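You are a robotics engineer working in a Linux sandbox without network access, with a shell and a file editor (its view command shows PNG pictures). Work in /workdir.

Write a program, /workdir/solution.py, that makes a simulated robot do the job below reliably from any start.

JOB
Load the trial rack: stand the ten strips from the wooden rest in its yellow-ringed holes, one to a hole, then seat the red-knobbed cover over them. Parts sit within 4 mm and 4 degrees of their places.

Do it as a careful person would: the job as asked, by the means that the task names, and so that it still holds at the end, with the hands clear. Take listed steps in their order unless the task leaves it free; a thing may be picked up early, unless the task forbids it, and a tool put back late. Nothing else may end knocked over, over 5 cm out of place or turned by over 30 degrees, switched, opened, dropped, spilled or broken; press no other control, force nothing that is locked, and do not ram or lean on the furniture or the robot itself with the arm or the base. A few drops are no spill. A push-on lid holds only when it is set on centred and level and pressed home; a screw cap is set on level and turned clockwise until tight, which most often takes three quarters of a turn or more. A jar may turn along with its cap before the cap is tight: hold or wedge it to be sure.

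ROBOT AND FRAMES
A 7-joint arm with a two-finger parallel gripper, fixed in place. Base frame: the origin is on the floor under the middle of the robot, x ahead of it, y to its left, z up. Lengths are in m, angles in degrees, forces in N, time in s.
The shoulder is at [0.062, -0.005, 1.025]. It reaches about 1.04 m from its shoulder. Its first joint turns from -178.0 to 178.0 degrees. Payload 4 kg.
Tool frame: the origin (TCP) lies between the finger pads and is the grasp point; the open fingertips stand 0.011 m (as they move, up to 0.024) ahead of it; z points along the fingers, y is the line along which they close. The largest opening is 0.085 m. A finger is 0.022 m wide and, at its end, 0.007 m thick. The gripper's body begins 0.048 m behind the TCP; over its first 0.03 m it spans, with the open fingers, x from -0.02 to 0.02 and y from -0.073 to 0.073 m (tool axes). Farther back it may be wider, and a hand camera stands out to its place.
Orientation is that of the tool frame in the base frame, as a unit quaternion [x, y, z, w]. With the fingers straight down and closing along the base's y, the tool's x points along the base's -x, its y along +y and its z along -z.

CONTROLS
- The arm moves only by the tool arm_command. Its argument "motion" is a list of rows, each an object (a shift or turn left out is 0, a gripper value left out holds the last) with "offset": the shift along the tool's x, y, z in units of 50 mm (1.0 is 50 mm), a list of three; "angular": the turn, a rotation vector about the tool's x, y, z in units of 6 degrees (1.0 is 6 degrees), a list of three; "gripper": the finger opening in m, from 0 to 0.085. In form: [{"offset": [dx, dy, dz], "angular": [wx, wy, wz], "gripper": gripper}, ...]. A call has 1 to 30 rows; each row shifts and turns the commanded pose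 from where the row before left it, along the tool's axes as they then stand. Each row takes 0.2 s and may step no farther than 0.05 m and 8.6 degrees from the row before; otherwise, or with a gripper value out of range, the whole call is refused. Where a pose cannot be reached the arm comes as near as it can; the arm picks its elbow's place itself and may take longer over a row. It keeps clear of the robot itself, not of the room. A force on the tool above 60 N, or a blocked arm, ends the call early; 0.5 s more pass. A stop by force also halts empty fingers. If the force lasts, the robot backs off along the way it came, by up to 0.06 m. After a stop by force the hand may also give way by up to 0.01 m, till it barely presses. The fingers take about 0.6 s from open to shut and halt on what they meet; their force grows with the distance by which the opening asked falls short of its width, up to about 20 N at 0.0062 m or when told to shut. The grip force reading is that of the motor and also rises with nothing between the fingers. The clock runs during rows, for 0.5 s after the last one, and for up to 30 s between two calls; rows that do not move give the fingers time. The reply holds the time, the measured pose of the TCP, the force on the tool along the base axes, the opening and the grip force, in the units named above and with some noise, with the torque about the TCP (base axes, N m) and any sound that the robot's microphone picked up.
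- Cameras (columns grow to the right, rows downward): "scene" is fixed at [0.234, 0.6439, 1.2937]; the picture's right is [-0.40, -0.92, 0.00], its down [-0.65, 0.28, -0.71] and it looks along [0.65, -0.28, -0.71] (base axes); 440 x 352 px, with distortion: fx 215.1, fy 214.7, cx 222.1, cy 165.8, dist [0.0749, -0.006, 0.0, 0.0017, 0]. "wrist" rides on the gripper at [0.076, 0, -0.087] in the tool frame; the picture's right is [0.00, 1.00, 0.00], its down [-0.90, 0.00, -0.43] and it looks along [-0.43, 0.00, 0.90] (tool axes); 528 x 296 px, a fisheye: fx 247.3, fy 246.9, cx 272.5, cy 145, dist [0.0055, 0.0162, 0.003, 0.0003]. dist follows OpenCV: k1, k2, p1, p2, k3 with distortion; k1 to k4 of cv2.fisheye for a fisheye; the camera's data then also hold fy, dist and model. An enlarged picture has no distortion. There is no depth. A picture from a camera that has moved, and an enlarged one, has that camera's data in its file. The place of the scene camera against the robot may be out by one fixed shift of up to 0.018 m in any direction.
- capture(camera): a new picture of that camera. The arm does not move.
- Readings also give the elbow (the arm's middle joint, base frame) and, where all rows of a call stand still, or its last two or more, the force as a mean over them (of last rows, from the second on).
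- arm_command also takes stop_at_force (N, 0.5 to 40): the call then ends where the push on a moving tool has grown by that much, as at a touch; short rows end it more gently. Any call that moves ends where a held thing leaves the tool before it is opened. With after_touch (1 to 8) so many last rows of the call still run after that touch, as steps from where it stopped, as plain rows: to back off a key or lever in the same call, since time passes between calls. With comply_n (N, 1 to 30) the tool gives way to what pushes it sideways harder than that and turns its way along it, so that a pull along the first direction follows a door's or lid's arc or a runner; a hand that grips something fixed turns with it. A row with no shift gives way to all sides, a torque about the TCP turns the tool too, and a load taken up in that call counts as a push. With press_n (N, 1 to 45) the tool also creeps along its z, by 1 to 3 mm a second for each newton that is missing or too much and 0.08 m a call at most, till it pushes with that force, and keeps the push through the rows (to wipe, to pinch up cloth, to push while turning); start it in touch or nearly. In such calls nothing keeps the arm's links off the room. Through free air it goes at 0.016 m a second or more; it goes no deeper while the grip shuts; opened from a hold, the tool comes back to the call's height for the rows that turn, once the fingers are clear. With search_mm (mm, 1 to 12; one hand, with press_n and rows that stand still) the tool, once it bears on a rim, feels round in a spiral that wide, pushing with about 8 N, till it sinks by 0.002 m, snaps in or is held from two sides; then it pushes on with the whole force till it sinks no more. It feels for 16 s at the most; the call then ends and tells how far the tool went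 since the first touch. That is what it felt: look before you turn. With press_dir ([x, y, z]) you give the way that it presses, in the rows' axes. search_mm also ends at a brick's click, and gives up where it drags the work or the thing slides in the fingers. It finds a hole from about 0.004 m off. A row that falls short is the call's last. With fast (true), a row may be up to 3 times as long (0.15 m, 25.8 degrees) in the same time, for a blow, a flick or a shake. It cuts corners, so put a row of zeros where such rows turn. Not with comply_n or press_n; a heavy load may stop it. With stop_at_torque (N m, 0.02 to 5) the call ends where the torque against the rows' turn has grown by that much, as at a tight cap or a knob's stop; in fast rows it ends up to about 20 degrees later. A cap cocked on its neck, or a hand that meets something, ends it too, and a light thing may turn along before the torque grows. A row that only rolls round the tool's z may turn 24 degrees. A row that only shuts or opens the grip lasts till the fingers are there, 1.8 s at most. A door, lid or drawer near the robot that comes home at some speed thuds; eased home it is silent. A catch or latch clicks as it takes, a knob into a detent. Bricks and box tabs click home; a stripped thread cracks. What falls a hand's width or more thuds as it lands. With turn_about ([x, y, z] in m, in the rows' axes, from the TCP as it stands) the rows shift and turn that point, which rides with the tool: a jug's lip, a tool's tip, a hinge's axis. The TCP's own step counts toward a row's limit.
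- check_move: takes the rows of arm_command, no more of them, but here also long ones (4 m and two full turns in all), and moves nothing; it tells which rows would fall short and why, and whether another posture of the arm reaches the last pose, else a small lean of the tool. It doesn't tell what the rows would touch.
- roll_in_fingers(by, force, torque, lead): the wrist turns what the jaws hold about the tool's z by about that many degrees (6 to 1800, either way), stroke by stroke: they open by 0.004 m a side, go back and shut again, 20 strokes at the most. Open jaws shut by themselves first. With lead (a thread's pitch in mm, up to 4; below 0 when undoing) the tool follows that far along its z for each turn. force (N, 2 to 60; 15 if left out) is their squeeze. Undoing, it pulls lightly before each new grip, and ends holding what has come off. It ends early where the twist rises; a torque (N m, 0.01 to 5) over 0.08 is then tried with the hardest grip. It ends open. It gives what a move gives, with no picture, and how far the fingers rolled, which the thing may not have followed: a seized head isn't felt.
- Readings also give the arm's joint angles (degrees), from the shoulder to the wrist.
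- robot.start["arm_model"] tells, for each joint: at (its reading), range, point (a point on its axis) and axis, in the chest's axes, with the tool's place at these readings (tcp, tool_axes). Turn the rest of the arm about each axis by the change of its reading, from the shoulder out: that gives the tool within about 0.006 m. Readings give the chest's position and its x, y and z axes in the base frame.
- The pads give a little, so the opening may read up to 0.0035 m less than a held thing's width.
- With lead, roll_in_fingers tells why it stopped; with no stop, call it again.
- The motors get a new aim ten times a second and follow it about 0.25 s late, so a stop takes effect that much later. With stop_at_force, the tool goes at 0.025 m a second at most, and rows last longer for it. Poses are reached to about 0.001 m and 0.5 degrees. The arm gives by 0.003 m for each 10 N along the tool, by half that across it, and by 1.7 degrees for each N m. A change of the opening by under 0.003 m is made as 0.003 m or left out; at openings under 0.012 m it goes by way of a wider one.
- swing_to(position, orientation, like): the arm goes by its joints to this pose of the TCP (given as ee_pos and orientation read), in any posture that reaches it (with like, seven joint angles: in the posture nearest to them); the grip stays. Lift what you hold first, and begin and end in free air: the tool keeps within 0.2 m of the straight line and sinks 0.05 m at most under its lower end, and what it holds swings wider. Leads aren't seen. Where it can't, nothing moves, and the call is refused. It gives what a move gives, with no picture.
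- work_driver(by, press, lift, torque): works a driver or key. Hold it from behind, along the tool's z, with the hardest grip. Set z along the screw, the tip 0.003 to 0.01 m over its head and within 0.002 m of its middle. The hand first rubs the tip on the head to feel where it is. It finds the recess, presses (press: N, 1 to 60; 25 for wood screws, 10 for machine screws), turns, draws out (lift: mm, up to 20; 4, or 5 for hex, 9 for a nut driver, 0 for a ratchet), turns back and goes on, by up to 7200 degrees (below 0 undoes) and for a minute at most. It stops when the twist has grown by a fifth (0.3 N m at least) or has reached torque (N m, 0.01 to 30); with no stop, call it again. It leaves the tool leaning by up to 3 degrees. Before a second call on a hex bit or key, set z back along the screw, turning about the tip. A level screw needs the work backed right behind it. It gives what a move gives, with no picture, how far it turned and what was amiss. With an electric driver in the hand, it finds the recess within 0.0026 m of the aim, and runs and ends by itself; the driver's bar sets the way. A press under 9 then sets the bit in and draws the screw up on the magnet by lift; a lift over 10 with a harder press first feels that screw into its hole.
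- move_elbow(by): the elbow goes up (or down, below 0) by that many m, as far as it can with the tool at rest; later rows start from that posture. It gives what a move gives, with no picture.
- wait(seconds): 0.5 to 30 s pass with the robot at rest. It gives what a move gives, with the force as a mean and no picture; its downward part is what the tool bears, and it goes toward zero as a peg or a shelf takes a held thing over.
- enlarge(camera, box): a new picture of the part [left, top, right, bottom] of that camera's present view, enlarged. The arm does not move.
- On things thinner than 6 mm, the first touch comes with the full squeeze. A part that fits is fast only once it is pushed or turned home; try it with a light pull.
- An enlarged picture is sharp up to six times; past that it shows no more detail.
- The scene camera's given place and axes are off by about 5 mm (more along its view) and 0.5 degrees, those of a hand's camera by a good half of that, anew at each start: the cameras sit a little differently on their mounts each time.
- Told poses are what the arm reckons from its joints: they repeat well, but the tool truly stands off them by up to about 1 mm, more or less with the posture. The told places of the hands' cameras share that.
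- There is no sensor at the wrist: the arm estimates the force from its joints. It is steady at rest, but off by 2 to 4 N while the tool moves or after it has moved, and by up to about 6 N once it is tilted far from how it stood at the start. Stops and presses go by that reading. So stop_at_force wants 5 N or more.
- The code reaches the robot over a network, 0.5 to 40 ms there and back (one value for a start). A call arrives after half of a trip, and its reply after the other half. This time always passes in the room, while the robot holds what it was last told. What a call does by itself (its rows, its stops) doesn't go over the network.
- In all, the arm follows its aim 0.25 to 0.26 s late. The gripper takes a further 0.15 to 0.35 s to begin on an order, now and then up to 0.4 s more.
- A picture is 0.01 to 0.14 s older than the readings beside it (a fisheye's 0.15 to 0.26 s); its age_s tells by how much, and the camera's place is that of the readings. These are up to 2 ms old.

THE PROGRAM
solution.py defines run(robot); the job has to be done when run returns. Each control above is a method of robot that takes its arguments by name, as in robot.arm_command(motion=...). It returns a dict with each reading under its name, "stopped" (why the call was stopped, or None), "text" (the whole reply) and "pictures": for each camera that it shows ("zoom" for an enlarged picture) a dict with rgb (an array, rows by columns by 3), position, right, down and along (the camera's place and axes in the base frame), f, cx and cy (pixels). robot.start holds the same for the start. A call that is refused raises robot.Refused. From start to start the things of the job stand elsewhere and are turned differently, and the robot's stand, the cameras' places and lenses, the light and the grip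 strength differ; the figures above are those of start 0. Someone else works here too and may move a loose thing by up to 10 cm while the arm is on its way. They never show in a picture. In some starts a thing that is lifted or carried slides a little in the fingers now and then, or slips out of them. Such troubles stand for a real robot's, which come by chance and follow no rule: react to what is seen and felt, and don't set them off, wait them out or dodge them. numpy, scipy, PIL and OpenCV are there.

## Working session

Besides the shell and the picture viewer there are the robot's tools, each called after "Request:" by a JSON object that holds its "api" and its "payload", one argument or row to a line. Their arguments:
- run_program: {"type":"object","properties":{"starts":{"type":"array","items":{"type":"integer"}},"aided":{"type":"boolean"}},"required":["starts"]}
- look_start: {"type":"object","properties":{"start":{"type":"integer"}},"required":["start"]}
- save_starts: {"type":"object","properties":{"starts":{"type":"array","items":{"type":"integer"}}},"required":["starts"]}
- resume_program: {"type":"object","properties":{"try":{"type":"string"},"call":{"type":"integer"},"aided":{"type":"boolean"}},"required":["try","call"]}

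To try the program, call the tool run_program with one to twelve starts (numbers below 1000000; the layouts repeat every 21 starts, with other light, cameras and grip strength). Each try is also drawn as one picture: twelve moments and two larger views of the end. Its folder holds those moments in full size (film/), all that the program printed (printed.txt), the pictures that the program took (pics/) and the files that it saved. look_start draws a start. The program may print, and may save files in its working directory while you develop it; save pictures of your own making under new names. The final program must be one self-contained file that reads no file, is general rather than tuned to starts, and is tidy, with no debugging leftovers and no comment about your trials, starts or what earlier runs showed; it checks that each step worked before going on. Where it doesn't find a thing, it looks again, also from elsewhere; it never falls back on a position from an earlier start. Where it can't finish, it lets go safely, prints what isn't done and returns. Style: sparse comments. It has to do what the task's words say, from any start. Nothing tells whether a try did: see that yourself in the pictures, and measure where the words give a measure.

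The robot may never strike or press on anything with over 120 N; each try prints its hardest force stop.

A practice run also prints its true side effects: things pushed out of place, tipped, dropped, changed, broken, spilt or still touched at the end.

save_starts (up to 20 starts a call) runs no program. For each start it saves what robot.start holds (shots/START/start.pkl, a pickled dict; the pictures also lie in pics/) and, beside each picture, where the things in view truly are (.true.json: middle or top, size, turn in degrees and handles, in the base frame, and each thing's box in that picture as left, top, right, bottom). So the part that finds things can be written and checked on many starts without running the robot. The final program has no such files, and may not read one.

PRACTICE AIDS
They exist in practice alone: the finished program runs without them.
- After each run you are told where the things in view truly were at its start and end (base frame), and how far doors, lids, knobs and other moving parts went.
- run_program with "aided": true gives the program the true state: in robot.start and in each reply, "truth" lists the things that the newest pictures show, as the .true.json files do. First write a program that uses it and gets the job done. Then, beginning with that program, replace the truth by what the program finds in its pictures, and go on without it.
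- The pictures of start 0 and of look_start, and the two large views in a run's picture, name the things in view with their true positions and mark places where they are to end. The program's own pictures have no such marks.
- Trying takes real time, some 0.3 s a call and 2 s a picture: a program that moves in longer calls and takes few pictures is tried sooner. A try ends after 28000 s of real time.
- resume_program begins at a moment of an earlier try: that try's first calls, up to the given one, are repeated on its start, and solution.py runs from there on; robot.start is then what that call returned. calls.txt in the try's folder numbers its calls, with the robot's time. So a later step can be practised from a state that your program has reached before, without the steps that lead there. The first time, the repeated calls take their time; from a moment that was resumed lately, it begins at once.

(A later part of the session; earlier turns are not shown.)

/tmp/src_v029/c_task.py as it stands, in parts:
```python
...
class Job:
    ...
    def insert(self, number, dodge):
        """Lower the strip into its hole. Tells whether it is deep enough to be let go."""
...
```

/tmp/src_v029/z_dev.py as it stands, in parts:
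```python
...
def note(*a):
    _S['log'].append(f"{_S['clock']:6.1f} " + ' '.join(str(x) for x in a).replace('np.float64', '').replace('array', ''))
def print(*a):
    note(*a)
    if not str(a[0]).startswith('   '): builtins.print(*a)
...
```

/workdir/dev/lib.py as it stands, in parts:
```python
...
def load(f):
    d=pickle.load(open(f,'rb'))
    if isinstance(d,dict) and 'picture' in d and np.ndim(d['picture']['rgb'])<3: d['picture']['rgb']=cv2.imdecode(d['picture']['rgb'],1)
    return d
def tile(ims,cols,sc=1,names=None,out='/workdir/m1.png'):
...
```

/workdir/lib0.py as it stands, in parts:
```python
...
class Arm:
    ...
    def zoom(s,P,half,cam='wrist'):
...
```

View /workdir/m1.png

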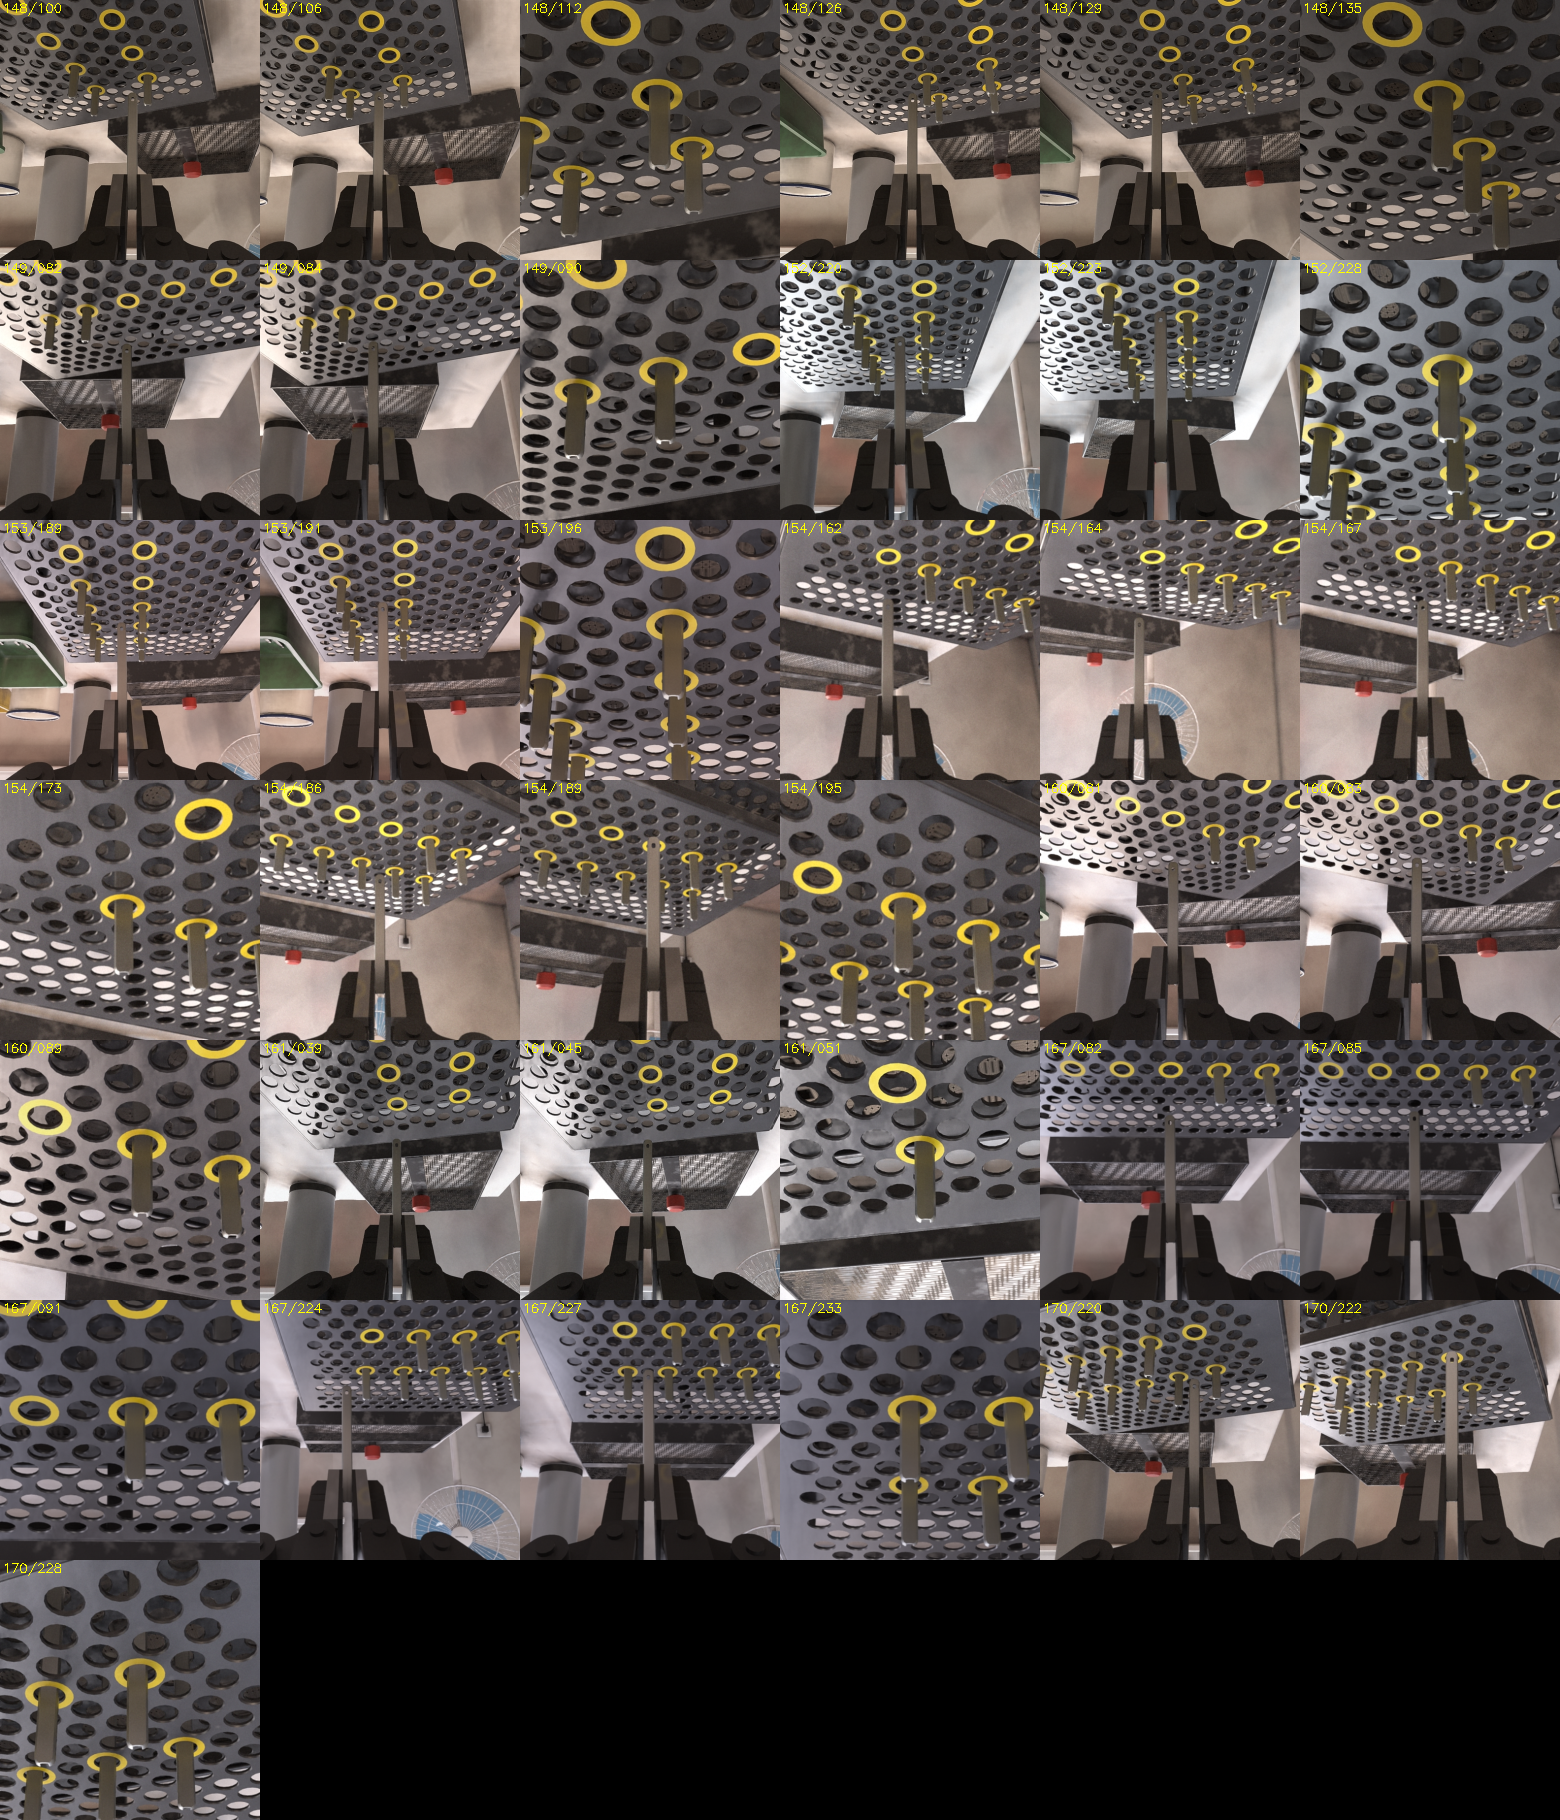

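View /workdir/m2.png

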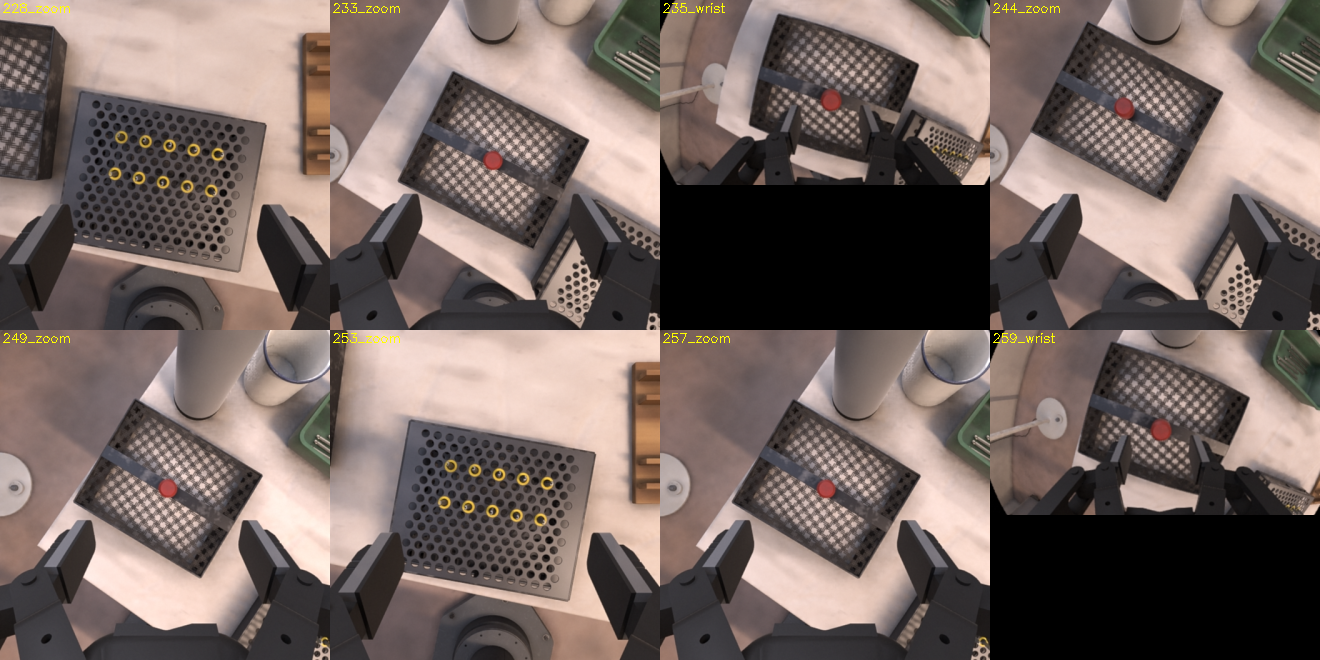

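```bash
cd /workdir && cp solution.py /workdir/good_v030.txt && cp solution.py /tmp/solution_v030.py && sed -n 82,96p runs/029_start148/calls.txt | awk '{printf "%s:%s:%s ",$1,$2,$4}'; echo; sed -n 28,44p runs/030_start161/calls.txt | awk '{printf "%s:%s:%s ",$1,$2,$4}'; echo
cat > solution.py <<'E'
def run(robot):
    s = robot.start
    print({k: s.get(k) for k in ('clock', 'ee_pos', 'finger_gap', 'gripper_force', 'wrist_force', 'stopped')})
    print(s['text'][:400])
E
```

```text
82:167.6:arm_command 83:170.5:arm_command 84:172.0:arm_command 85:173.5:arm_command 86:173.5:enlarge 87:175.2:arm_command 88:180.1:arm_command 89:181.2:arm_command 90:183.5:arm_command 91:183.5:enlarge 92:185.0:arm_command 93:189.5:swing_to 94:191.8:arm_command 95:191.8:enlarge 96:192.7:arm_command 
28:61.9:arm_command 29:63.8:arm_command 30:63.8:enlarge 31:65.5:arm_command 32:68.6:arm_command 33:70.1:arm_command 34:71.6:arm_command 35:71.6:enlarge 36:73.2:arm_command 37:78.2:arm_command 38:79.2:arm_command 39:81.5:arm_command 40:81.6:enlarge 41:83.0:arm_command 42:88.4:swing_to 43:90.7:arm_command 44:90.7:enlarge 
```

Request:
{"api": "resume_program", "payload": {
  "try": "029_start154",
  "call": 212
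}}

```text
start 154: the program ran to its end; ended at 428 s after 0 calls; force stops 0; side effects: trial cover is still touched; picture: runs/031_start154/film.png
truly, at the start (base frame, m): trial rack middle [0.486, -0.47, 0.775], turned 84.0 degrees; test strip middle [0.327, -0.553, 0.779], turned -111.0 degrees; test strip middle [0.301, -0.541, 0.779], turned -114.0 degrees; test strip middle [0.277, -0.527, 0.779], turned -113.0 degrees; test strip middle [0.25, -0.519, 0.779], turned -115.0 degrees; test strip middle [0.225, -0.506, 0.779], turned -109.0 degrees; test strip middle [0.289, -0.644, 0.779], turned -114.0 degrees; test strip middle [0.263, -0.633, 0.779], turned -110.0 degrees; test strip middle [0.237, -0.624, 0.779], turned -110.0 degrees; test strip middle [0.212, -0.611, 0.779], turned -113.0 degrees; test strip middle [0.185, -0.602, 0.779], turned -115.0 degrees; trial cover middle [0.78, -0.478, 0.782], turned 81.0 degrees; wooden rest middle [0.257, -0.576, 0.764], turned 158.0 degrees
truly, at the end (base frame, m): trial rack middle [0.486, -0.47, 0.775], turned 84.0 degrees; test strip middle [0.48, -0.518, 0.789], turned -12.0 degrees; test strip middle [0.446, -0.487, 0.789], turned -12.0 degrees; test strip middle [0.442, -0.513, 0.789], turned -12.0 degrees; test strip middle [0.485, -0.467, 0.789], turned -12.0 degrees; test strip middle [0.482, -0.493, 0.789], turned -131.0 degrees; trial cover middle [0.78, -0.478, 0.783], turned 81.0 degrees; vacuum flask middle [0.825, -0.67, 0.876], turned 0.0 degrees; enamel mug middle [0.76, -0.765, 0.79], turned -40.0 degrees; top-up tub middle [0.6, -0.73, 0.775], turned -2.0 degrees; spare strip middle [0.581, -0.745, 0.755], turned 0.0 degrees; spare strip middle [0.589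, -0.755, 0.755], turned -1.0 degrees; spare strip middle [0.586, -0.765, 0.755], turned -3.0 degrees; reject tub middle [0.785, -0.9, 0.775], turned -4.0 degrees
{'clock': 427.7, 'ee_pos': [0.7749, -0.4734, 0.8219], 'finger_gap': 0.0237, 'gripper_force': 27.8, 'wrist_force': [0.2, 0.2, 0.5], 'stopped': None}
clock: 427.7
ee_pos: [0.7749, -0.4734, 0.8219]
orientation: [0.901, -0.349, 0.242, 0.094]
wrist_force: [0.2, 0.2, 0.5]
mean force: [-0.52, -0.3, 0.63]
ft_torque: [-0.07, -0.17, -0.1]
finger_gap: 0.0237
gripper_force: 27.8
joint angles: [-31.1, 71.1, 2.3, 32.1, 4.5, 47.3, -13.2]
elbow: [0.398, -0.21, 1.1609]
joints allow a turn about the tool's z of: [170.0, -200.0]
chest position: [-0.0001, 0.0001
```

Request:
{"api": "resume_program", "payload": {
  "try": "029_start154",
  "call": 213
}}

```text
start 154: the program ran to its end; ended at 429 s after 0 calls; force stops 0; side effects: trial cover is still touched; picture: runs/032_start154/film.png
truly, at the start (base frame, m): trial rack middle [0.486, -0.47, 0.775], turned 84.0 degrees; test strip middle [0.327, -0.553, 0.779], turned -111.0 degrees; test strip middle [0.301, -0.541, 0.779], turned -114.0 degrees; test strip middle [0.277, -0.527, 0.779], turned -113.0 degrees; test strip middle [0.25, -0.519, 0.779], turned -115.0 degrees; test strip middle [0.225, -0.506, 0.779], turned -109.0 degrees; test strip middle [0.289, -0.644, 0.779], turned -114.0 degrees; test strip middle [0.263, -0.633, 0.779], turned -110.0 degrees; test strip middle [0.237, -0.624, 0.779], turned -110.0 degrees; test strip middle [0.212, -0.611, 0.779], turned -113.0 degrees; test strip middle [0.185, -0.602, 0.779], turned -115.0 degrees; trial cover middle [0.78, -0.478, 0.782], turned 81.0 degrees; wooden rest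 middle [0.257, -0.576, 0.764], turned 158.0 degrees
truly, at the end (base frame, m): trial rack middle [0.486, -0.47, 0.775], turned 84.0 degrees; test strip middle [0.487, -0.442, 0.789], turned -131.0 degrees; trial cover middle [0.781, -0.479, 0.881], turned 81.0 degrees; vacuum flask middle [0.825, -0.67, 0.876], turned 0.0 degrees; flask cup middle [0.825, -0.67, 0.982], turned 0.0 degrees; enamel mug middle [0.76, -0.765, 0.79], turned -40.0 degrees; spare strip middle [0.608, -0.726, 0.755], turned 3.0 degrees; top-up tub middle [0.6, -0.73, 0.775], turned -2.0 degrees; spare strip middle [0.592, -0.736, 0.755], turned 2.0 degrees; spare strip middle [0.581, -0.745, 0.755], turned 0.0 degrees; spare strip middle [0.589, -0.755, 0.755], turned -1.0 degrees; spare strip middle [0.586, -0.765, 0.755], turned -3.0 degrees
{'clock': 429.2, 'ee_pos': [0.7752, -0.4741, 0.9199], 'finger_gap': 0.0237, 'gripper_force': 27.8, 'wrist_force': [-0.8, -1.5, -1.1], 'stopped': None}
clock: 429.2
ee_pos: [0.7752, -0.4741, 0.9199]
orientation: [0.9, -0.348, 0.244, 0.094]
wrist_force: [-0.8, -1.5, -1.1]
ft_torque: [0.28, -0.35, -0.05]
finger_gap: 0.0237
gripper_force: 27.8
joint angles: [-31.3, 67.7, 2.2, 21.8, 3.9, 60.7, -11.7]
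elbow: [0.39, -0.2071, 1.184]
joints allow a turn about the tool's z of: [170.0, -190.0]
chest position: [-0.0001, 0.0001, 1.0246]
chest axes: [[1.0, 0.
```

```bash
cd /workdir && cat > solution.py <<'E'
def run(robot):
    s = robot.start
    print({k: s.get(k) for k in ('clock', 'ee_pos', 'finger_gap', 'gripper_force', 'wrist_force', 'stopped')})
    print([line for line in s['text'].split('\n') if 'sound' in line or 'stop' in line or 'thud' in line])
E
```

```text
(no output)
```

Request:
{"api": "resume_program", "payload": {
  "try": "029_start154",
  "call": 214
}}

```text
start 154: the program ran to its end; ended at 431 s after 0 calls; force stops 0; side effects: none; picture: runs/033_start154/film.png
truly, at the start (base frame, m): trial rack middle [0.486, -0.47, 0.775], turned 84.0 degrees; test strip middle [0.327, -0.553, 0.779], turned -111.0 degrees; test strip middle [0.301, -0.541, 0.779], turned -114.0 degrees; test strip middle [0.277, -0.527, 0.779], turned -113.0 degrees; test strip middle [0.25, -0.519, 0.779], turned -115.0 degrees; test strip middle [0.225, -0.506, 0.779], turned -109.0 degrees; test strip middle [0.289, -0.644, 0.779], turned -114.0 degrees; test strip middle [0.263, -0.633, 0.779], turned -110.0 degrees; test strip middle [0.237, -0.624, 0.779], turned -110.0 degrees; test strip middle [0.212, -0.611, 0.779], turned -113.0 degrees; test strip middle [0.185, -0.602, 0.779], turned -115.0 degrees; trial cover middle [0.78, -0.478, 0.782], turned 81.0 degrees; wooden rest middle [0.257, -0.576, 0.764], turned 158.0 degrees
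truly, at the end (base frame, m): trial rack middle [0.486, -0.47, 0.775], turned 84.0 degrees; test strip middle [0.45, -0.437, 0.789], turned -12.0 degrees; test strip middle [0.487, -0.442, 0.789], turned -131.0 degrees; test strip middle [0.485, -0.467, 0.789], turned -12.0 degrees; trial cover middle [0.78, -0.479, 0.782], turned 81.0 degrees; vacuum flask middle [0.825, -0.67, 0.876], turned 0.0 degrees; flask cup middle [0.825, -0.67, 0.982], turned 0.0 degrees; enamel mug middle [0.76, -0.765, 0.79], turned -40.0 degrees; spare strip middle [0.608, -0.726, 0.755], turned 3.0 degrees; top-up tub middle [0.6, -0.73, 0.775], turned -2.0 degrees; spare strip middle [0.592, -0.736, 0.755], turned 2.0 degrees; spare strip middle [0.581, -0.745, 0.755], turned 0.0 degrees; spare strip middle [0.589, -0.755, 0.755], turned -1.0 degrees; spare strip middle [0.586, -0.765, 0.755], turned -3.0 degrees
{'clock': 430.7, 'ee_pos': [0.7745, -0.4736, 0.9177], 'finger_gap': 0.0499, 'gripper_force': 0.0, 'wrist_force': [-0.3, 0.8, 1.5], 'stopped': None}
[]
```

Request:
{"api": "resume_program", "payload": {
  "try": "029_start152",
  "call": 208
}}

```text
start 152: the program ran to its end; ended at 482 s after 0 calls; force stops 0; side effects: none; picture: runs/034_start152/film.png
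truly, at the start (base frame, m): trial rack middle [0.673, 0.165, 0.775], turned 89.0 degrees; test strip middle [0.595, -0.028, 0.779], turned 23.0 degrees; test strip middle [0.603, -0.055, 0.779], turned 20.0 degrees; test strip middle [0.611, -0.082, 0.779], turned 20.0 degrees; test strip middle [0.623, -0.107, 0.779], turned 18.0 degrees; test strip middle [0.63, -0.134, 0.779], turned 24.0 degrees; test strip middle [0.688, 0.007, 0.779], turned 19.0 degrees; test strip middle [0.696, -0.019, 0.779], turned 24.0 degrees; test strip middle [0.709, -0.044, 0.779], turned 23.0 degrees; test strip middle [0.716, -0.072, 0.779], turned 21.0 degrees; test strip middle [0.727, -0.097, 0.779], turned 18.0 degrees; trial cover middle [0.694, 0.474, 0.782], turned -111.0 degrees
truly, at the end (base frame, m): trial rack middle [0.673, 0.165, 0.775], turned 89.0 degrees; test strip middle [0.633, 0.116, 0.789], turned 85.0 degrees; test strip middle [0.673, 0.116, 0.789], turned -5.0 degrees; test strip middle [0.633, 0.142, 0.789], turned 77.0 degrees; test strip middle [0.672, 0.142, 0.789], turned -5.0 degrees; test strip middle [0.634, 0.169, 0.789], turned -14.0 degrees; test strip middle [0.673, 0.167, 0.789], turned -5.0 degrees; test strip middle [0.634, 0.194, 0.789], turned -5.0 degrees; test strip middle [0.672, 0.193, 0.789], turned -5.0 degrees; test strip middle [0.634, 0.219, 0.789], turned -5.0 degrees; test strip middle [0.673, 0.218, 0.789], turned -5.0 degrees; trial cover middle [0.628, 0.413, 0.782], turned -110.0 degrees; vacuum flask middle [0.87, 0.525, 0.876], turned 90.0 degrees; flask cup middle [0.87, 0.525, 0.982], turned 90.0 degrees; enamel mug middle [0.965, 0.46, 0.79], turned 50.0 degrees; top-up tub middle [0.93, 0.3, 0.775], turned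 88.0 degrees
{'clock': 481.9, 'ee_pos': [0.6905, 0.4712, 0.8201], 'finger_gap': 0.0, 'gripper_force': 16.2, 'wrist_force': [-0.4, 0.0, -0.5], 'stopped': None}
[]
```

Request:
{"api": "resume_program", "payload": {
  "try": "030_start168",
  "call": 202
}}

```text
start 168: the program ran to its end; ended at 430 s after 0 calls; force stops 0; side effects: none; picture: runs/035_start168/film.png
truly, at the start (base frame, m): trial rack middle [0.59, 0.117, 0.775], turned -88.0 degrees; test strip middle [0.671, -0.064, 0.779], turned 14.0 degrees; test strip middle [0.675, -0.091, 0.779], turned 11.0 degrees; test strip middle [0.678, -0.119, 0.779], turned 11.0 degrees; test strip middle [0.686, -0.146, 0.779], turned 9.0 degrees; test strip middle [0.69, -0.174, 0.779], turned 15.0 degrees; test strip middle [0.767, -0.043, 0.779], turned 10.0 degrees; test strip middle [0.772, -0.071, 0.779], turned 15.0 degrees; test strip middle [0.781, -0.097, 0.779], turned 14.0 degrees; test strip middle [0.784, -0.125, 0.779], turned 12.0 degrees; test strip middle [0.791, -0.152, 0.779], turned 9.0 degrees; trial cover middle [0.638, 0.361, 0.782], turned 95.0 degrees; wooden rest middle [0.729, -0.108, 0.764], turned -78.0 degrees
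truly, at the end (base frame, m): trial rack middle [0.59, 0.117, 0.775], turned -88.0 degrees; test strip middle [0.591, 0.062, 0.789], turned 176.0 degrees; test strip middle [0.629, 0.062, 0.789], turned 82.0 degrees; test strip middle [0.59, 0.088, 0.789], turned 176.0 degrees; test strip middle [0.629, 0.089, 0.789], turned 176.0 degrees; test strip middle [0.589, 0.114, 0.789], turned -146.0 degrees; test strip middle [0.628, 0.114, 0.789], turned 176.0 degrees; test strip middle [0.589, 0.139, 0.789], turned 176.0 degrees; test strip middle [0.628, 0.139, 0.789], turned 176.0 degrees; test strip middle [0.627, 0.165, 0.789], turned 176.0 degrees; trial cover middle [0.675, 0.431, 0.782], turned 94.0 degrees; vacuum flask middle [0.82, 0.475, 0.876], turned 90.0 degrees; top-up tub middle [0.88, 0.25, 0.775], turned 88.0 degrees; flask cup middle [0.82, 0.475, 0.982], turned 90.0 degrees; enamel mug middle [0.915, 0.41, 0.79], turned 50.0 degrees; spare strip middle [0.886, 0.242, 0.755], turned 92.0 degrees
{'clock': 430.1, 'ee_pos': [0.6343, 0.3592, 0.8203], 'finger_gap': 0.0, 'gripper_force': 18.2, 'wrist_force': [1.1, 4.8, -0.8], 'stopped': None}
[]
```

Request:
{"api": "resume_program", "payload": {
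  "try": "030_start161",
  "call": 32
}}

```text
start 161: the program ran to its end; ended at 70 s after 0 calls; force stops 0; side effects: trial is still touched; picture: runs/036_start161/film.png
truly, at the start (base frame, m): trial rack middle [0.761, 0.2, 0.775], turned 97.0 degrees; test strip middle [0.652, 0.028, 0.779], turned 3.0 degrees; test strip middle [0.651, 0.0, 0.779], turned 0.0 degrees; test strip middle [0.649, -0.028, 0.779], turned 1.0 degrees; test strip middle [0.651, -0.056, 0.779], turned -2.0 degrees; test strip middle [0.65, -0.084, 0.779], turned 4.0 degrees; test strip middle [0.751, 0.03, 0.779], turned 0.0 degrees; test strip middle [0.75, 0.002, 0.779], turned 4.0 degrees; test strip middle [0.754, -0.026, 0.779], turned 3.0 degrees; test strip middle [0.751, -0.054, 0.779], turned 1.0 degrees; test strip middle [0.754, -0.082, 0.779], turned -1.0 degrees; trial cover middle [0.736, 0.453, 0.782], turned -85.0 degrees
truly, at the end (base frame, m): trial rack middle [0.761, 0.2, 0.775], turned 97.0 degrees; test strip middle [0.652, 0.028, 0.779], turned 3.0 degrees; test strip middle [0.651, 0.0, 0.779], turned 0.0 degrees; test strip middle [0.649, -0.028, 0.779], turned 1.0 degrees; test strip middle [0.651, -0.056, 0.779], turned -2.0 degrees; test strip middle [0.65, -0.084, 0.779], turned 4.0 degrees; test strip middle [0.751, 0.03, 0.779], turned 0.0 degrees; test strip middle [0.75, 0.002, 0.779], turned 4.0 degrees; test strip middle [0.754, -0.026, 0.779], turned 3.0 degrees; test strip middle [0.751, -0.054, 0.779], turned 1.0 degrees; test strip middle [0.756, 0.254, 0.79], turned 18.0 degrees; trial cover middle [0.736, 0.453, 0.782], turned -85.0 degrees; top-up tub middle [0.98, 0.3, 0.775], turned 88.0 degrees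; wooden rest middle [0.701, -0.027, 0.764], turned -89.0 degrees; vacuum flask middle [0.92, 0.525, 0.876], turned 90.0 degrees; enamel mug middle [1.015, 0.46, 0.79], turned 50.0 degrees
{'clock': 70.4, 'ee_pos': [0.7546, 0.2384, 0.8297], 'finger_gap': 0.0051, 'gripper_force': 34.2, 'wrist_force': [-3.9, -1.3, 3.2], 'stopped': None}
[]
```

Request:
{"api": "resume_program", "payload": {
  "try": "029_start148",
  "call": 83
}}

```text
start 148: the program ran to its end; ended at 170 s after 0 calls; force stops 0; side effects: trial is still touched; picture: runs/037_start148/film.png
truly, at the start (base frame, m): trial rack middle [0.692, 0.111, 0.775], turned 102.0 degrees; test strip middle [0.646, -0.138, 0.779], turned -11.0 degrees; test strip middle [0.64, -0.166, 0.779], turned -5.0 degrees; test strip middle [0.753, -0.096, 0.779], turned -5.0 degrees; test strip middle [0.752, -0.124, 0.779], turned -6.0 degrees; test strip middle [0.745, -0.152, 0.779], turned -8.0 degrees; test strip middle [0.743, -0.18, 0.779], turned -10.0 degrees; trial cover middle [0.606, 0.37, 0.782], turned 98.0 degrees
truly, at the end (base frame, m): trial rack middle [0.692, 0.111, 0.775], turned 102.0 degrees; test strip middle [0.649, 0.131, 0.832], turned 85.0 degrees; test strip middle [0.642, 0.155, 0.789], turned 49.0 degrees; test strip middle [0.686, 0.139, 0.789], turned 50.0 degrees; test strip middle [0.681, 0.163, 0.789], turned -7.0 degrees; trial cover middle [0.606, 0.37, 0.782], turned 98.0 degrees; wooden rest middle [0.7, -0.117, 0.764], turned -98.0 degrees; top-up tub middle [0.88, 0.2, 0.775], turned 88.0 degrees; vacuum flask middle [0.82, 0.425, 0.876], turned 90.0 degrees; enamel mug middle [0.915, 0.36, 0.79], turned 50.0 degrees; digital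 scale middle [0.98, 0.0, 0.759], turned 90.0 degrees; flask cup middle [0.82, 0.425, 0.982], turned 90.0 degrees; counting tub middle [1.05, 0.2, 0.775], turned 93.0 degrees
{'clock': 170.5, 'ee_pos': [0.6462, 0.1147, 0.8722], 'finger_gap': 0.0051, 'gripper_force': 38.0, 'wrist_force': [2.2, 1.2, 2.0], 'stopped': "stopped in row 12: the force on the tool changed by as much as was asked; the commanded pose now lies on the row's line, as far along as the tool got"}
["stopped in row 12: the force on the tool changed by as much as was asked; the commanded pose now lies on the row's line, as far along as the tool got"]
```

```bash
cd /workdir && cat build.sh && ./build.sh dev && grep -n "KNOB_WIDTH" src/*.py | head -3 && ls src && sed -n 1,80p src/z_dev.py 2>/dev/null | head -90
```

```text
#!/bin/bash
# build.sh dev [extra.py] | final
cd /workdir
if [ "$1" = final ]; then cat src/a_core.py src/b_vision.py src/c_task.py | grep -v '# DEV$' > solution.py
else cat src/a_core.py src/b_vision.py src/c_task.py src/z_dev.py $2 > solution.py; fi
python3 - <<'P'
import ast,builtins,symtable
src=open('solution.py').read(); g={}; exec(compile(src,'solution.py','exec'),g)
def walk(t):
    for s in t.get_symbols():
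        if s.get_name() not in ("x","y","i") and s.is_global() and s.is_referenced() and s.get_name() not in g and not hasattr(builtins,s.get_name()): print('UNDEFINED',s.get_name(),t.get_name())
    for c in t.get_children(): walk(c)
walk(symtable.symtable(src,'s','exec'))
T=ast.parse(src)
known={n.name for n in ast.walk(T) if isinstance(n,ast.FunctionDef)}|{n.attr for n in ast.walk(T) if isinstance(n,ast.Attribute) and isinstance(n.ctx,ast.Store)}
for n in ast.walk(T):
    if isinstance(n,ast.Attribute) and isinstance(n.value,ast.Name) and n.value.id in('self','arm','job') and n.attr not in known: print('NO ATTR',n.attr,n.lineno)
print(len(src.split('\n')),'lines')
P
1162 lines
src/b_vision.py:22:KNOB_WIDTH = 0.024
src/c_task.py:51:        return abs(self.arm.gap - KNOB_WIDTH) < 0.005
a_core.py
b_vision.py
c_task.py
d_collect.py
d_settle.py
z_dev.py
z_inject.py


import pickle, builtins, traceback, time
_S = {'log': [], 'truth': None, 'n': 0, 'robot': None, 'clock': 0}
np.set_printoptions(precision=2, suppress=True, linewidth=200)
def note(*a):
    _S['log'].append(f"{_S['clock']:6.1f} " + ' '.join(str(x) for x in a).replace('np.float64', '').replace('array', ''))
def print(*a):
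    note(*a)
    if not str(a[0]).startswith('   '): builtins.print(*a)
def _near(name, p):
    T = [t for t in (_S['truth'] or []) if t['name'] == name]
    return min(T, key=lambda t: np.linalg.norm(np.array(t['centre'])[:2] - p[:2]) + 0.3 * abs(t['centre'][2] - p[2])) if T else None
def check(kind, thing, *a):
    if thing is None: return note(kind, 'NONE', *a)
    if kind == 'held':
        (p, R), hole = a; mid = p + R @ thing([0.032, 0, -0.001]); t = _near('test strip', mid)
        F = spin(heading_of(R[:, 0]))
        return note('held lean %.1f' % thing.lean, 'tip-hole', (p + R @ thing.tip - hole) @ F / MM, t and ('err', (mid - t['centre']) @ F / MM, t['tilt']))
    name, dz, dy = {'rack': ('trial rack', 0.025, 0), 'rest': ('wooden rest', -0.006, 90), 'cover': ('trial cover', 0.0075, 0), 'strip': ('test strip', 0.001, 0)}[kind]
    t = _near(name, thing.centre)
    note(kind, np.round(thing.centre / MM), round(thing.heading, 1), *a, t and ('err', (thing.centre - t['centre'] - dz * UP) / MM, round(wrap(thing.heading - t['yaw'] - dy, 180), 1), t['tilt']))
_run = run
def run(robot):
    known = {}
    def wrapper(name):
        f = getattr(robot, name)
        def g(**k):
            r = f(**k); _S['n'] += 1; _S['clock'] = r.get('clock', _S['clock'])
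            if name in ('capture', 'enlarge'):
                _S['truth'] = r.get('truth'); fr = traceback.extract_stack(limit=6); tag = [x.name for x in fr if x.name not in ('g', 'close', 'wide', 'look_down', '<genexpr>')][-1]
                pic = dict(r['pictures']['zoom' if name == 'enlarge' else k['camera']]); job = _S.get('job')
                pic['rgb'] = cv2.imencode('.png', np.asarray(pic['rgb'], np.uint8))[1]
                pickle.dump(dict(picture=pic, truth=_S['truth'], pose=job.arm.pose, mount=job.eye.mount, rack=job.rack and job.rack.values, args=_S.get('args')), open(f"v{_S['n']:03d}_{tag}.pkl", 'wb'))
                for t in _S['truth'] or []:
                    if t['name'] in ('trial rack', 'wooden rest', 'trial cover'):
                        o = known.get(t['name'])
                        if o and np.linalg.norm(np.subtract(o['centre'], t['centre'])) > 0.0025 and not (t['name'] == 'trial cover' and t['centre'][2] > 0.79): note('MOVED', t['name'], o['centre'], o['yaw'], t['centre'], t['yaw'])
                        known[t['name']] = t
                note(f"  [{_S['n']} {tag}]")
            elif 'sound' in r['text'] or 'heard' in r['text']: note('SOUND', [l for l in r['text'].split('\n') if 'sound' in l or 'heard' in l])
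            return r
        setattr(robot, name, g)
    for n in ('capture', 'enlarge', 'arm_command', 'swing_to'): wrapper(n)
    oi = Job.__init__
    def init(self, r): oi(self, r); _S['job'] = self
    Job.__init__ = init
    oa = Job.aim
    def aim(self, number): _S['args'] = (self.held.end, self.held.along, number); return oa(self, number)
    Job.aim = aim
    try: _run(robot)
    except Exception: note(traceback.format_exc()); raise
    finally:
        j = _S.get('job'); note('END filled', j and len(j.filled), 'cover z', j and j.cover and round(j.cover.centre[2], 4))
        open('log.txt', 'w').write('\n'.join(_S['log']) + '\n')
```

```bash
cd /workdir && cat > /tmp/z_probe.py <<'E'


_mc = Job.move_cover
def _move_cover(self, place, step=0.025):
    ok = _mc(self, place, step)
    r = self.arm.reading
    note('move_cover', ok, r['ee_pos'], 'gap', r['finger_gap'], 'stopped', r['stopped'])
    return ok
Job.move_cover = _move_cover
E
./build.sh dev /tmp/z_probe.py
```

```text
1171 lines
```

Request:
{"api": "run_program", "payload": {
  "starts": [154],
  "aided": true
}}

```text
start 154: the program ran to its end; ended at 458 s after 234 calls; force stops 0; side effects: none; picture: runs/038_start154/film.png
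truly, at the start (base frame, m): trial rack middle [0.486, -0.47, 0.775], turned 84.0 degrees; test strip middle [0.327, -0.553, 0.779], turned -111.0 degrees; test strip middle [0.301, -0.541, 0.779], turned -114.0 degrees; test strip middle [0.277, -0.527, 0.779], turned -113.0 degrees; test strip middle [0.25, -0.519, 0.779], turned -115.0 degrees; test strip middle [0.225, -0.506, 0.779], turned -109.0 degrees; test strip middle [0.289, -0.644, 0.779], turned -114.0 degrees; test strip middle [0.263, -0.633, 0.779], turned -110.0 degrees; test strip middle [0.237, -0.624, 0.779], turned -110.0 degrees; test strip middle [0.212, -0.611, 0.779], turned -113.0 degrees; test strip middle [0.185, -0.602, 0.779], turned -115.0 degrees; trial cover middle [0.78, -0.478, 0.782], turned 81.0 degrees; wooden rest middle [0.257, -0.576, 0.764], turned 158.0 degrees
truly, at the end (base frame, m): trial rack middle [0.486, -0.47, 0.775], turned 84.0 degrees; test strip middle [0.45, -0.437, 0.789], turned 17.0 degrees; test strip middle [0.448, -0.463, 0.789], turned 17.0 degrees; test strip middle [0.444, -0.488, 0.789], turned 17.0 degrees; trial cover middle [0.486, -0.471, 0.824], turned 84.0 degrees; wooden rest middle [0.257, -0.576, 0.764], turned 158.0 degrees; spare strip middle [0.607, -0.706, 0.755], turned 3.0 degrees; spare strip middle [0.606, -0.716, 0.755], turned 0.0 degrees; top-up tub middle [0.6, -0.73, 0.775], turned -2.0 degrees; spare strip middle [0.608, -0.726, 0.755], turned 3.0 degrees; spare strip middle [0.592, -0.736, 0.755], turned 2.0 degrees; spare strip middle [0.581, -0.745, 0.755], turned 0.0 degrees; spare strip middle [0.589, -0.755, 0.755], turned -1.0 degrees; flask cup middle [0.825, -0.67, 0.982], turned 0.0 degrees; spare strip middle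 [0.586, -0.765, 0.755], turned -3.0 degrees; vacuum flask middle [0.825, -0.67, 0.876], turned 0.0 degrees
```

```bash
cd /workdir && ./build.sh final && cmp solution.py runs/030_start171/solution.py && echo "final restored" ; ls runs/038_start154 | grep -v pkl; tail -42 runs/038_start154/log.txt | cut -c1-230
```

```text
1084 lines
final restored
calls.txt
film
film.png
log.txt
pics
printed.txt
solution.py
 377.0   [184 take_strip]
 377.0       fit_strip 0.30 0.30
 377.0 strip [ 225. -506.  780.] -109.5 45 ('err', ([ 0.08, -0.45,  0.  ]), (-0.5), 0)
 392.4   [192 aim]
 392.4       held: sides 0.66 end 0.54 tip 0.92 [ 0.1  0.1 -0.1 -1.7]
 392.4 held lean 48.4 tip-hole [-3.69  6.93 26.25] ('err', ([0.4 , 0.75, 0.3 ]), 93)
 394.1   [194 aim]
 394.1       held: sides 0.67 end 0.53 tip 0.68 [-0.1 -0.1 -0.2  0.5]
 394.1 held lean 48.2 tip-hole [15.2   7.13 25.88] ('err', ([ 0.82, -0.  ,  0.04]), 89)
 401.0    released at 42.1
 404.4   [199 stands]
 404.4       stub: sides 0.55 top 0.67 at 19.9 [0.4 0.5]
 411.9   [203 locate_rack]
 411.9 rack [ 486. -471.  800.] 83.9 ('err', ([ 0.28, -0.69,  0.12]), (-0.1), 0)
 416.9   [207 search]
 420.3    stopped: None clock: 420.3 ee_pos: [0.735, -0.4508, 1.0901] orientation: [0.924, -0.28, 0.25, 0.076] wri
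 420.3   [209 sight_cover]
 420.3       outline [24 24 24 24] [-0.4  0.9  0.4 -0.9]
 420.3 cover [ 781. -478.  790.] 81.1 ('err', ([ 0.95, -0.28,  0.91]), (0.1), 0)
 420.3 cover grip 17 [-9. 30.] [-342. -345. -350. -172. -166. -164.   19.   21.   21.]
 423.3   [211 take_cover]
 423.3       outline [24 24 10 13] [ 0.2 -0.1 -1.3 -0.5]
 423.3 cover [ 781. -478.  789.] 80.6 ('err', ([ 1.16, -0.42, -0.41]), (-0.4), 0)
 431.4 move_cover True [0.7757, -0.4731, 0.9145] gap 0.0237 stopped None
 433.5 move_cover True [0.7338, -0.4455, 0.9179] gap 0.0237 stopped None
 435.4 move_cover True [0.5909, -0.4368, 0.9165] gap 0.0237 stopped None
 438.1 move_cover True [0.447, -0.428, 0.9157] gap 0.0237 stopped None
 439.2 move_cover True [0.4803, -0.4647, 0.9149] gap 0.0237 stopped None
 440.3   [221 carry_cover]
 440.3       outline [21 24 10  3] [ 0.3  1.7 -2.  -0.1]
 440.3 cover [ 487. -469.  883.] 83.8 ('err', ([ 0.53,  0.02, -0.51]), (-0.2), 0)
 441.3 move_cover True [0.4799, -0.4668, 0.9136] gap 0.0237 stopped None
 445.1   [225 carry_cover]
 445.1       outline [23 24 10  2] [-0.1 -0.  -0.1  0.5]
 445.1 cover [ 486. -471.  848.] 84.4 ('err', ([ 1.16,  0.26, -0.6 ]), (0.4), 0)
 446.0 move_cover True [0.4801, -0.4664, 0.8788] gap 0.0237 stopped None
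 449.7    stopped: stopped in row 14: the force on the tool changed by as much as was asked; the commanded pose now lies on the row's line, as far along as the tool got clock: 449.7 ee_pos: [0.4808, -0.467, 0.8644] orientation: [0
 449.7    cover bears at -1.0 [-1.0, -0.4, 2.8]
 457.8   [233 sight_cover]
 457.8       outline [24 24 21 23] [-0.4 -1.1 -0.5 -2. ]
 457.8 cover [ 487. -472.  831.] 84.0 ('err', ([ 0.78, -0.53, -0.  ]), (0.0), 0)
 457.8 END filled 10 cover z 0.8315
```

```bash
cd /workdir && grep -nE "DEV|note\(|check\(|open\(|pickle|truth|print\(|^import|^from" solution.py; grep -nE "#" solution.py | cut -c1-150
```

```text
2:from functools import cached_property
4:import cv2
5:import numpy as np
6:from scipy import ndimage
7:from scipy.optimize import least_squares
8:from scipy.spatial.transform import Rotation
1082:        print(f'Not done: {trouble}. {len(job.filled)} of {len(RINGS)} strips stand; the cover is not seated.')
13:# The hand, in tool axes.
281:# The things of the job, each about its own middle.
726:    # Looking
814:    # Taking strips
866:    # Standing strips
985:    # The cover
```

Request:
{"api": "run_program", "payload": {
  "starts": [172]
}}

```text
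start 172: the program ran to its end; ended at 470 s after 237 calls; force stops 0; side effects: none; picture: runs/039_start172/film.png
truly, at the start (base frame, m): trial rack middle [0.706, 0.271, 0.775], turned -98.0 degrees; test strip middle [0.632, 0.055, 0.779], turned 23.0 degrees; test strip middle [0.641, 0.029, 0.779], turned 20.0 degrees; test strip middle [0.648, 0.001, 0.779], turned 20.0 degrees; test strip middle [0.66, -0.024, 0.779], turned 18.0 degrees; test strip middle [0.668, -0.051, 0.779], turned 24.0 degrees; test strip middle [0.725, 0.091, 0.779], turned 19.0 degrees; test strip middle [0.733, 0.064, 0.779], turned 24.0 degrees; test strip middle [0.746, 0.039, 0.779], turned 23.0 degrees; test strip middle [0.753, 0.012, 0.779], turned 21.0 degrees; test strip middle [0.765, -0.014, 0.779], turned 18.0 degrees; trial cover middle [0.695, 0.538, 0.782], turned -110.0 degrees; wooden rest middle [0.697, 0.02, 0.764], turned -69.0 degrees
truly, at the end (base frame, m): trial rack middle [0.706, 0.271, 0.775], turned -98.0 degrees; test strip middle [0.736, 0.211, 0.789], turned 157.0 degrees; test strip middle [0.739, 0.237, 0.789], turned -104.0 degrees; test strip middle [0.744, 0.261, 0.789], turned 157.0 degrees; test strip middle [0.748, 0.287, 0.789], turned 157.0 degrees; test strip middle [0.751, 0.313, 0.789], turned 157.0 degrees; trial cover middle [0.706, 0.27, 0.824], turned -98.0 degrees; wooden rest middle [0.697, 0.02, 0.764], turned -69.0 degrees; spare strip middle [0.906, 0.407, 0.755], turned 93.0 degrees; top-up tub middle [0.93, 0.4, 0.775], turned 88.0 degrees; spare strip middle [0.916, 0.406, 0.755], turned 90.0 degrees; spare strip middle [0.926, 0.408, 0.755], turned 93.0 degrees; spare strip middle [0.935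, 0.393, 0.755], turned 92.0 degrees; spare strip middle [0.945, 0.382, 0.755], turned 90.0 degrees; spare strip middle [0.955, 0.389, 0.755], turned 89.0 degrees; spare strip middle [0.965, 0.386, 0.755], turned 87.0 degrees
truly, parts that move: digital scale tare button slides from 0 (shut) to 2 (open) mm: -0 at the start, -0 to -0 on the way, -0 at the end
```

```bash
cd /workdir && cat runs/039_start172/printed.txt; cmp solution.py runs/039_start172/solution.py && echo same; cat > /tmp/t.py <<'E'
import sys; sys.path.insert(0,'/workdir/dev')
from lib import *
import os,json
d='/workdir/runs/039_start172'
fs=sorted(glob.glob(d+'/pics/*zoom.png'))
J=[json.load(open(f[:-3]+'json')) for f in fs]
print(''.join('L' if j['along'][2]>-0.6 else 'D' for j in J))
print(' '.join(os.path.basename(f)[:5] for f in sorted(glob.glob(d+'/pics/*.png'))))
al=sorted(glob.glob(d+'/pics/*.png'))[-9:]
ims=[]
for f in al:
    im=cv2.imread(f)[...,::-1]; k=480/max(im.shape[:2]); ims.append(cv2.resize(im,None,fx=k,fy=k,interpolation=cv2.INTER_AREA))
tile(ims,3,1,[os.path.basename(f)[:-4] for f in al],'/workdir/m1.png')
E
python3 /tmp/t.py; tail -48 runs/039_start172/calls.txt | awk '{printf "%s:%s:%s ",$1,$2,substr($4,1,3)}'
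```

```text
same
DDDDDLLDLLDLLDLLDLLDLLDLLDLLDLLDLLDDDD
000_s 000_w 005_w 009_z 014_z 019_z 024_z 029_z 040_z 046_z 052_z 063_z 069_z 074_z 085_z 091_z 096_z 106_z 112_z 117_z 126_z 132_z 137_z 147_z 152_z 157_z 167_z 173_z 178_z 188_z 193_z 198_z 207_z 212_z 217_z 226_z 232_z 236_z 241_z 246_w 249_z 251_w 262_w 266_w 274_z
180:387.1:arm 181:389.0:arm 182:394.1:arm 183:396.0:arm 184:396.1:enl 185:397.8:arm 186:402.7:arm 187:403.8:arm 188:406.2:arm 189:406.2:enl 190:407.7:arm 191:412.4:swi 192:413.9:arm 193:413.9:enl 194:415.6:arm 195:420.4:arm 196:422.5:arm 197:422.5:enl 198:424.1:arm 199:426.7:swi 200:428.2:arm 201:428.3:cap 202:431.7:arm 203:431.8:enl 204:434.7:arm 205:434.7:cap 206:435.8:arm 207:438.0:arm 208:439.8:arm 209:441.5:arm 210:443.7:arm 211:445.6:arm 212:448.3:arm 213:449.7:arm 214:450.8:arm 215:450.8:cap 216:451.8:arm 217:454.9:arm 218:456.0:arm 219:456.0:cap 220:457.0:arm 221:460.3:arm 222:462.3:arm 223:464.0:arm 224:466.0:arm 225:467.8:swi 226:469.8:arm 227:469.8:enl 
```

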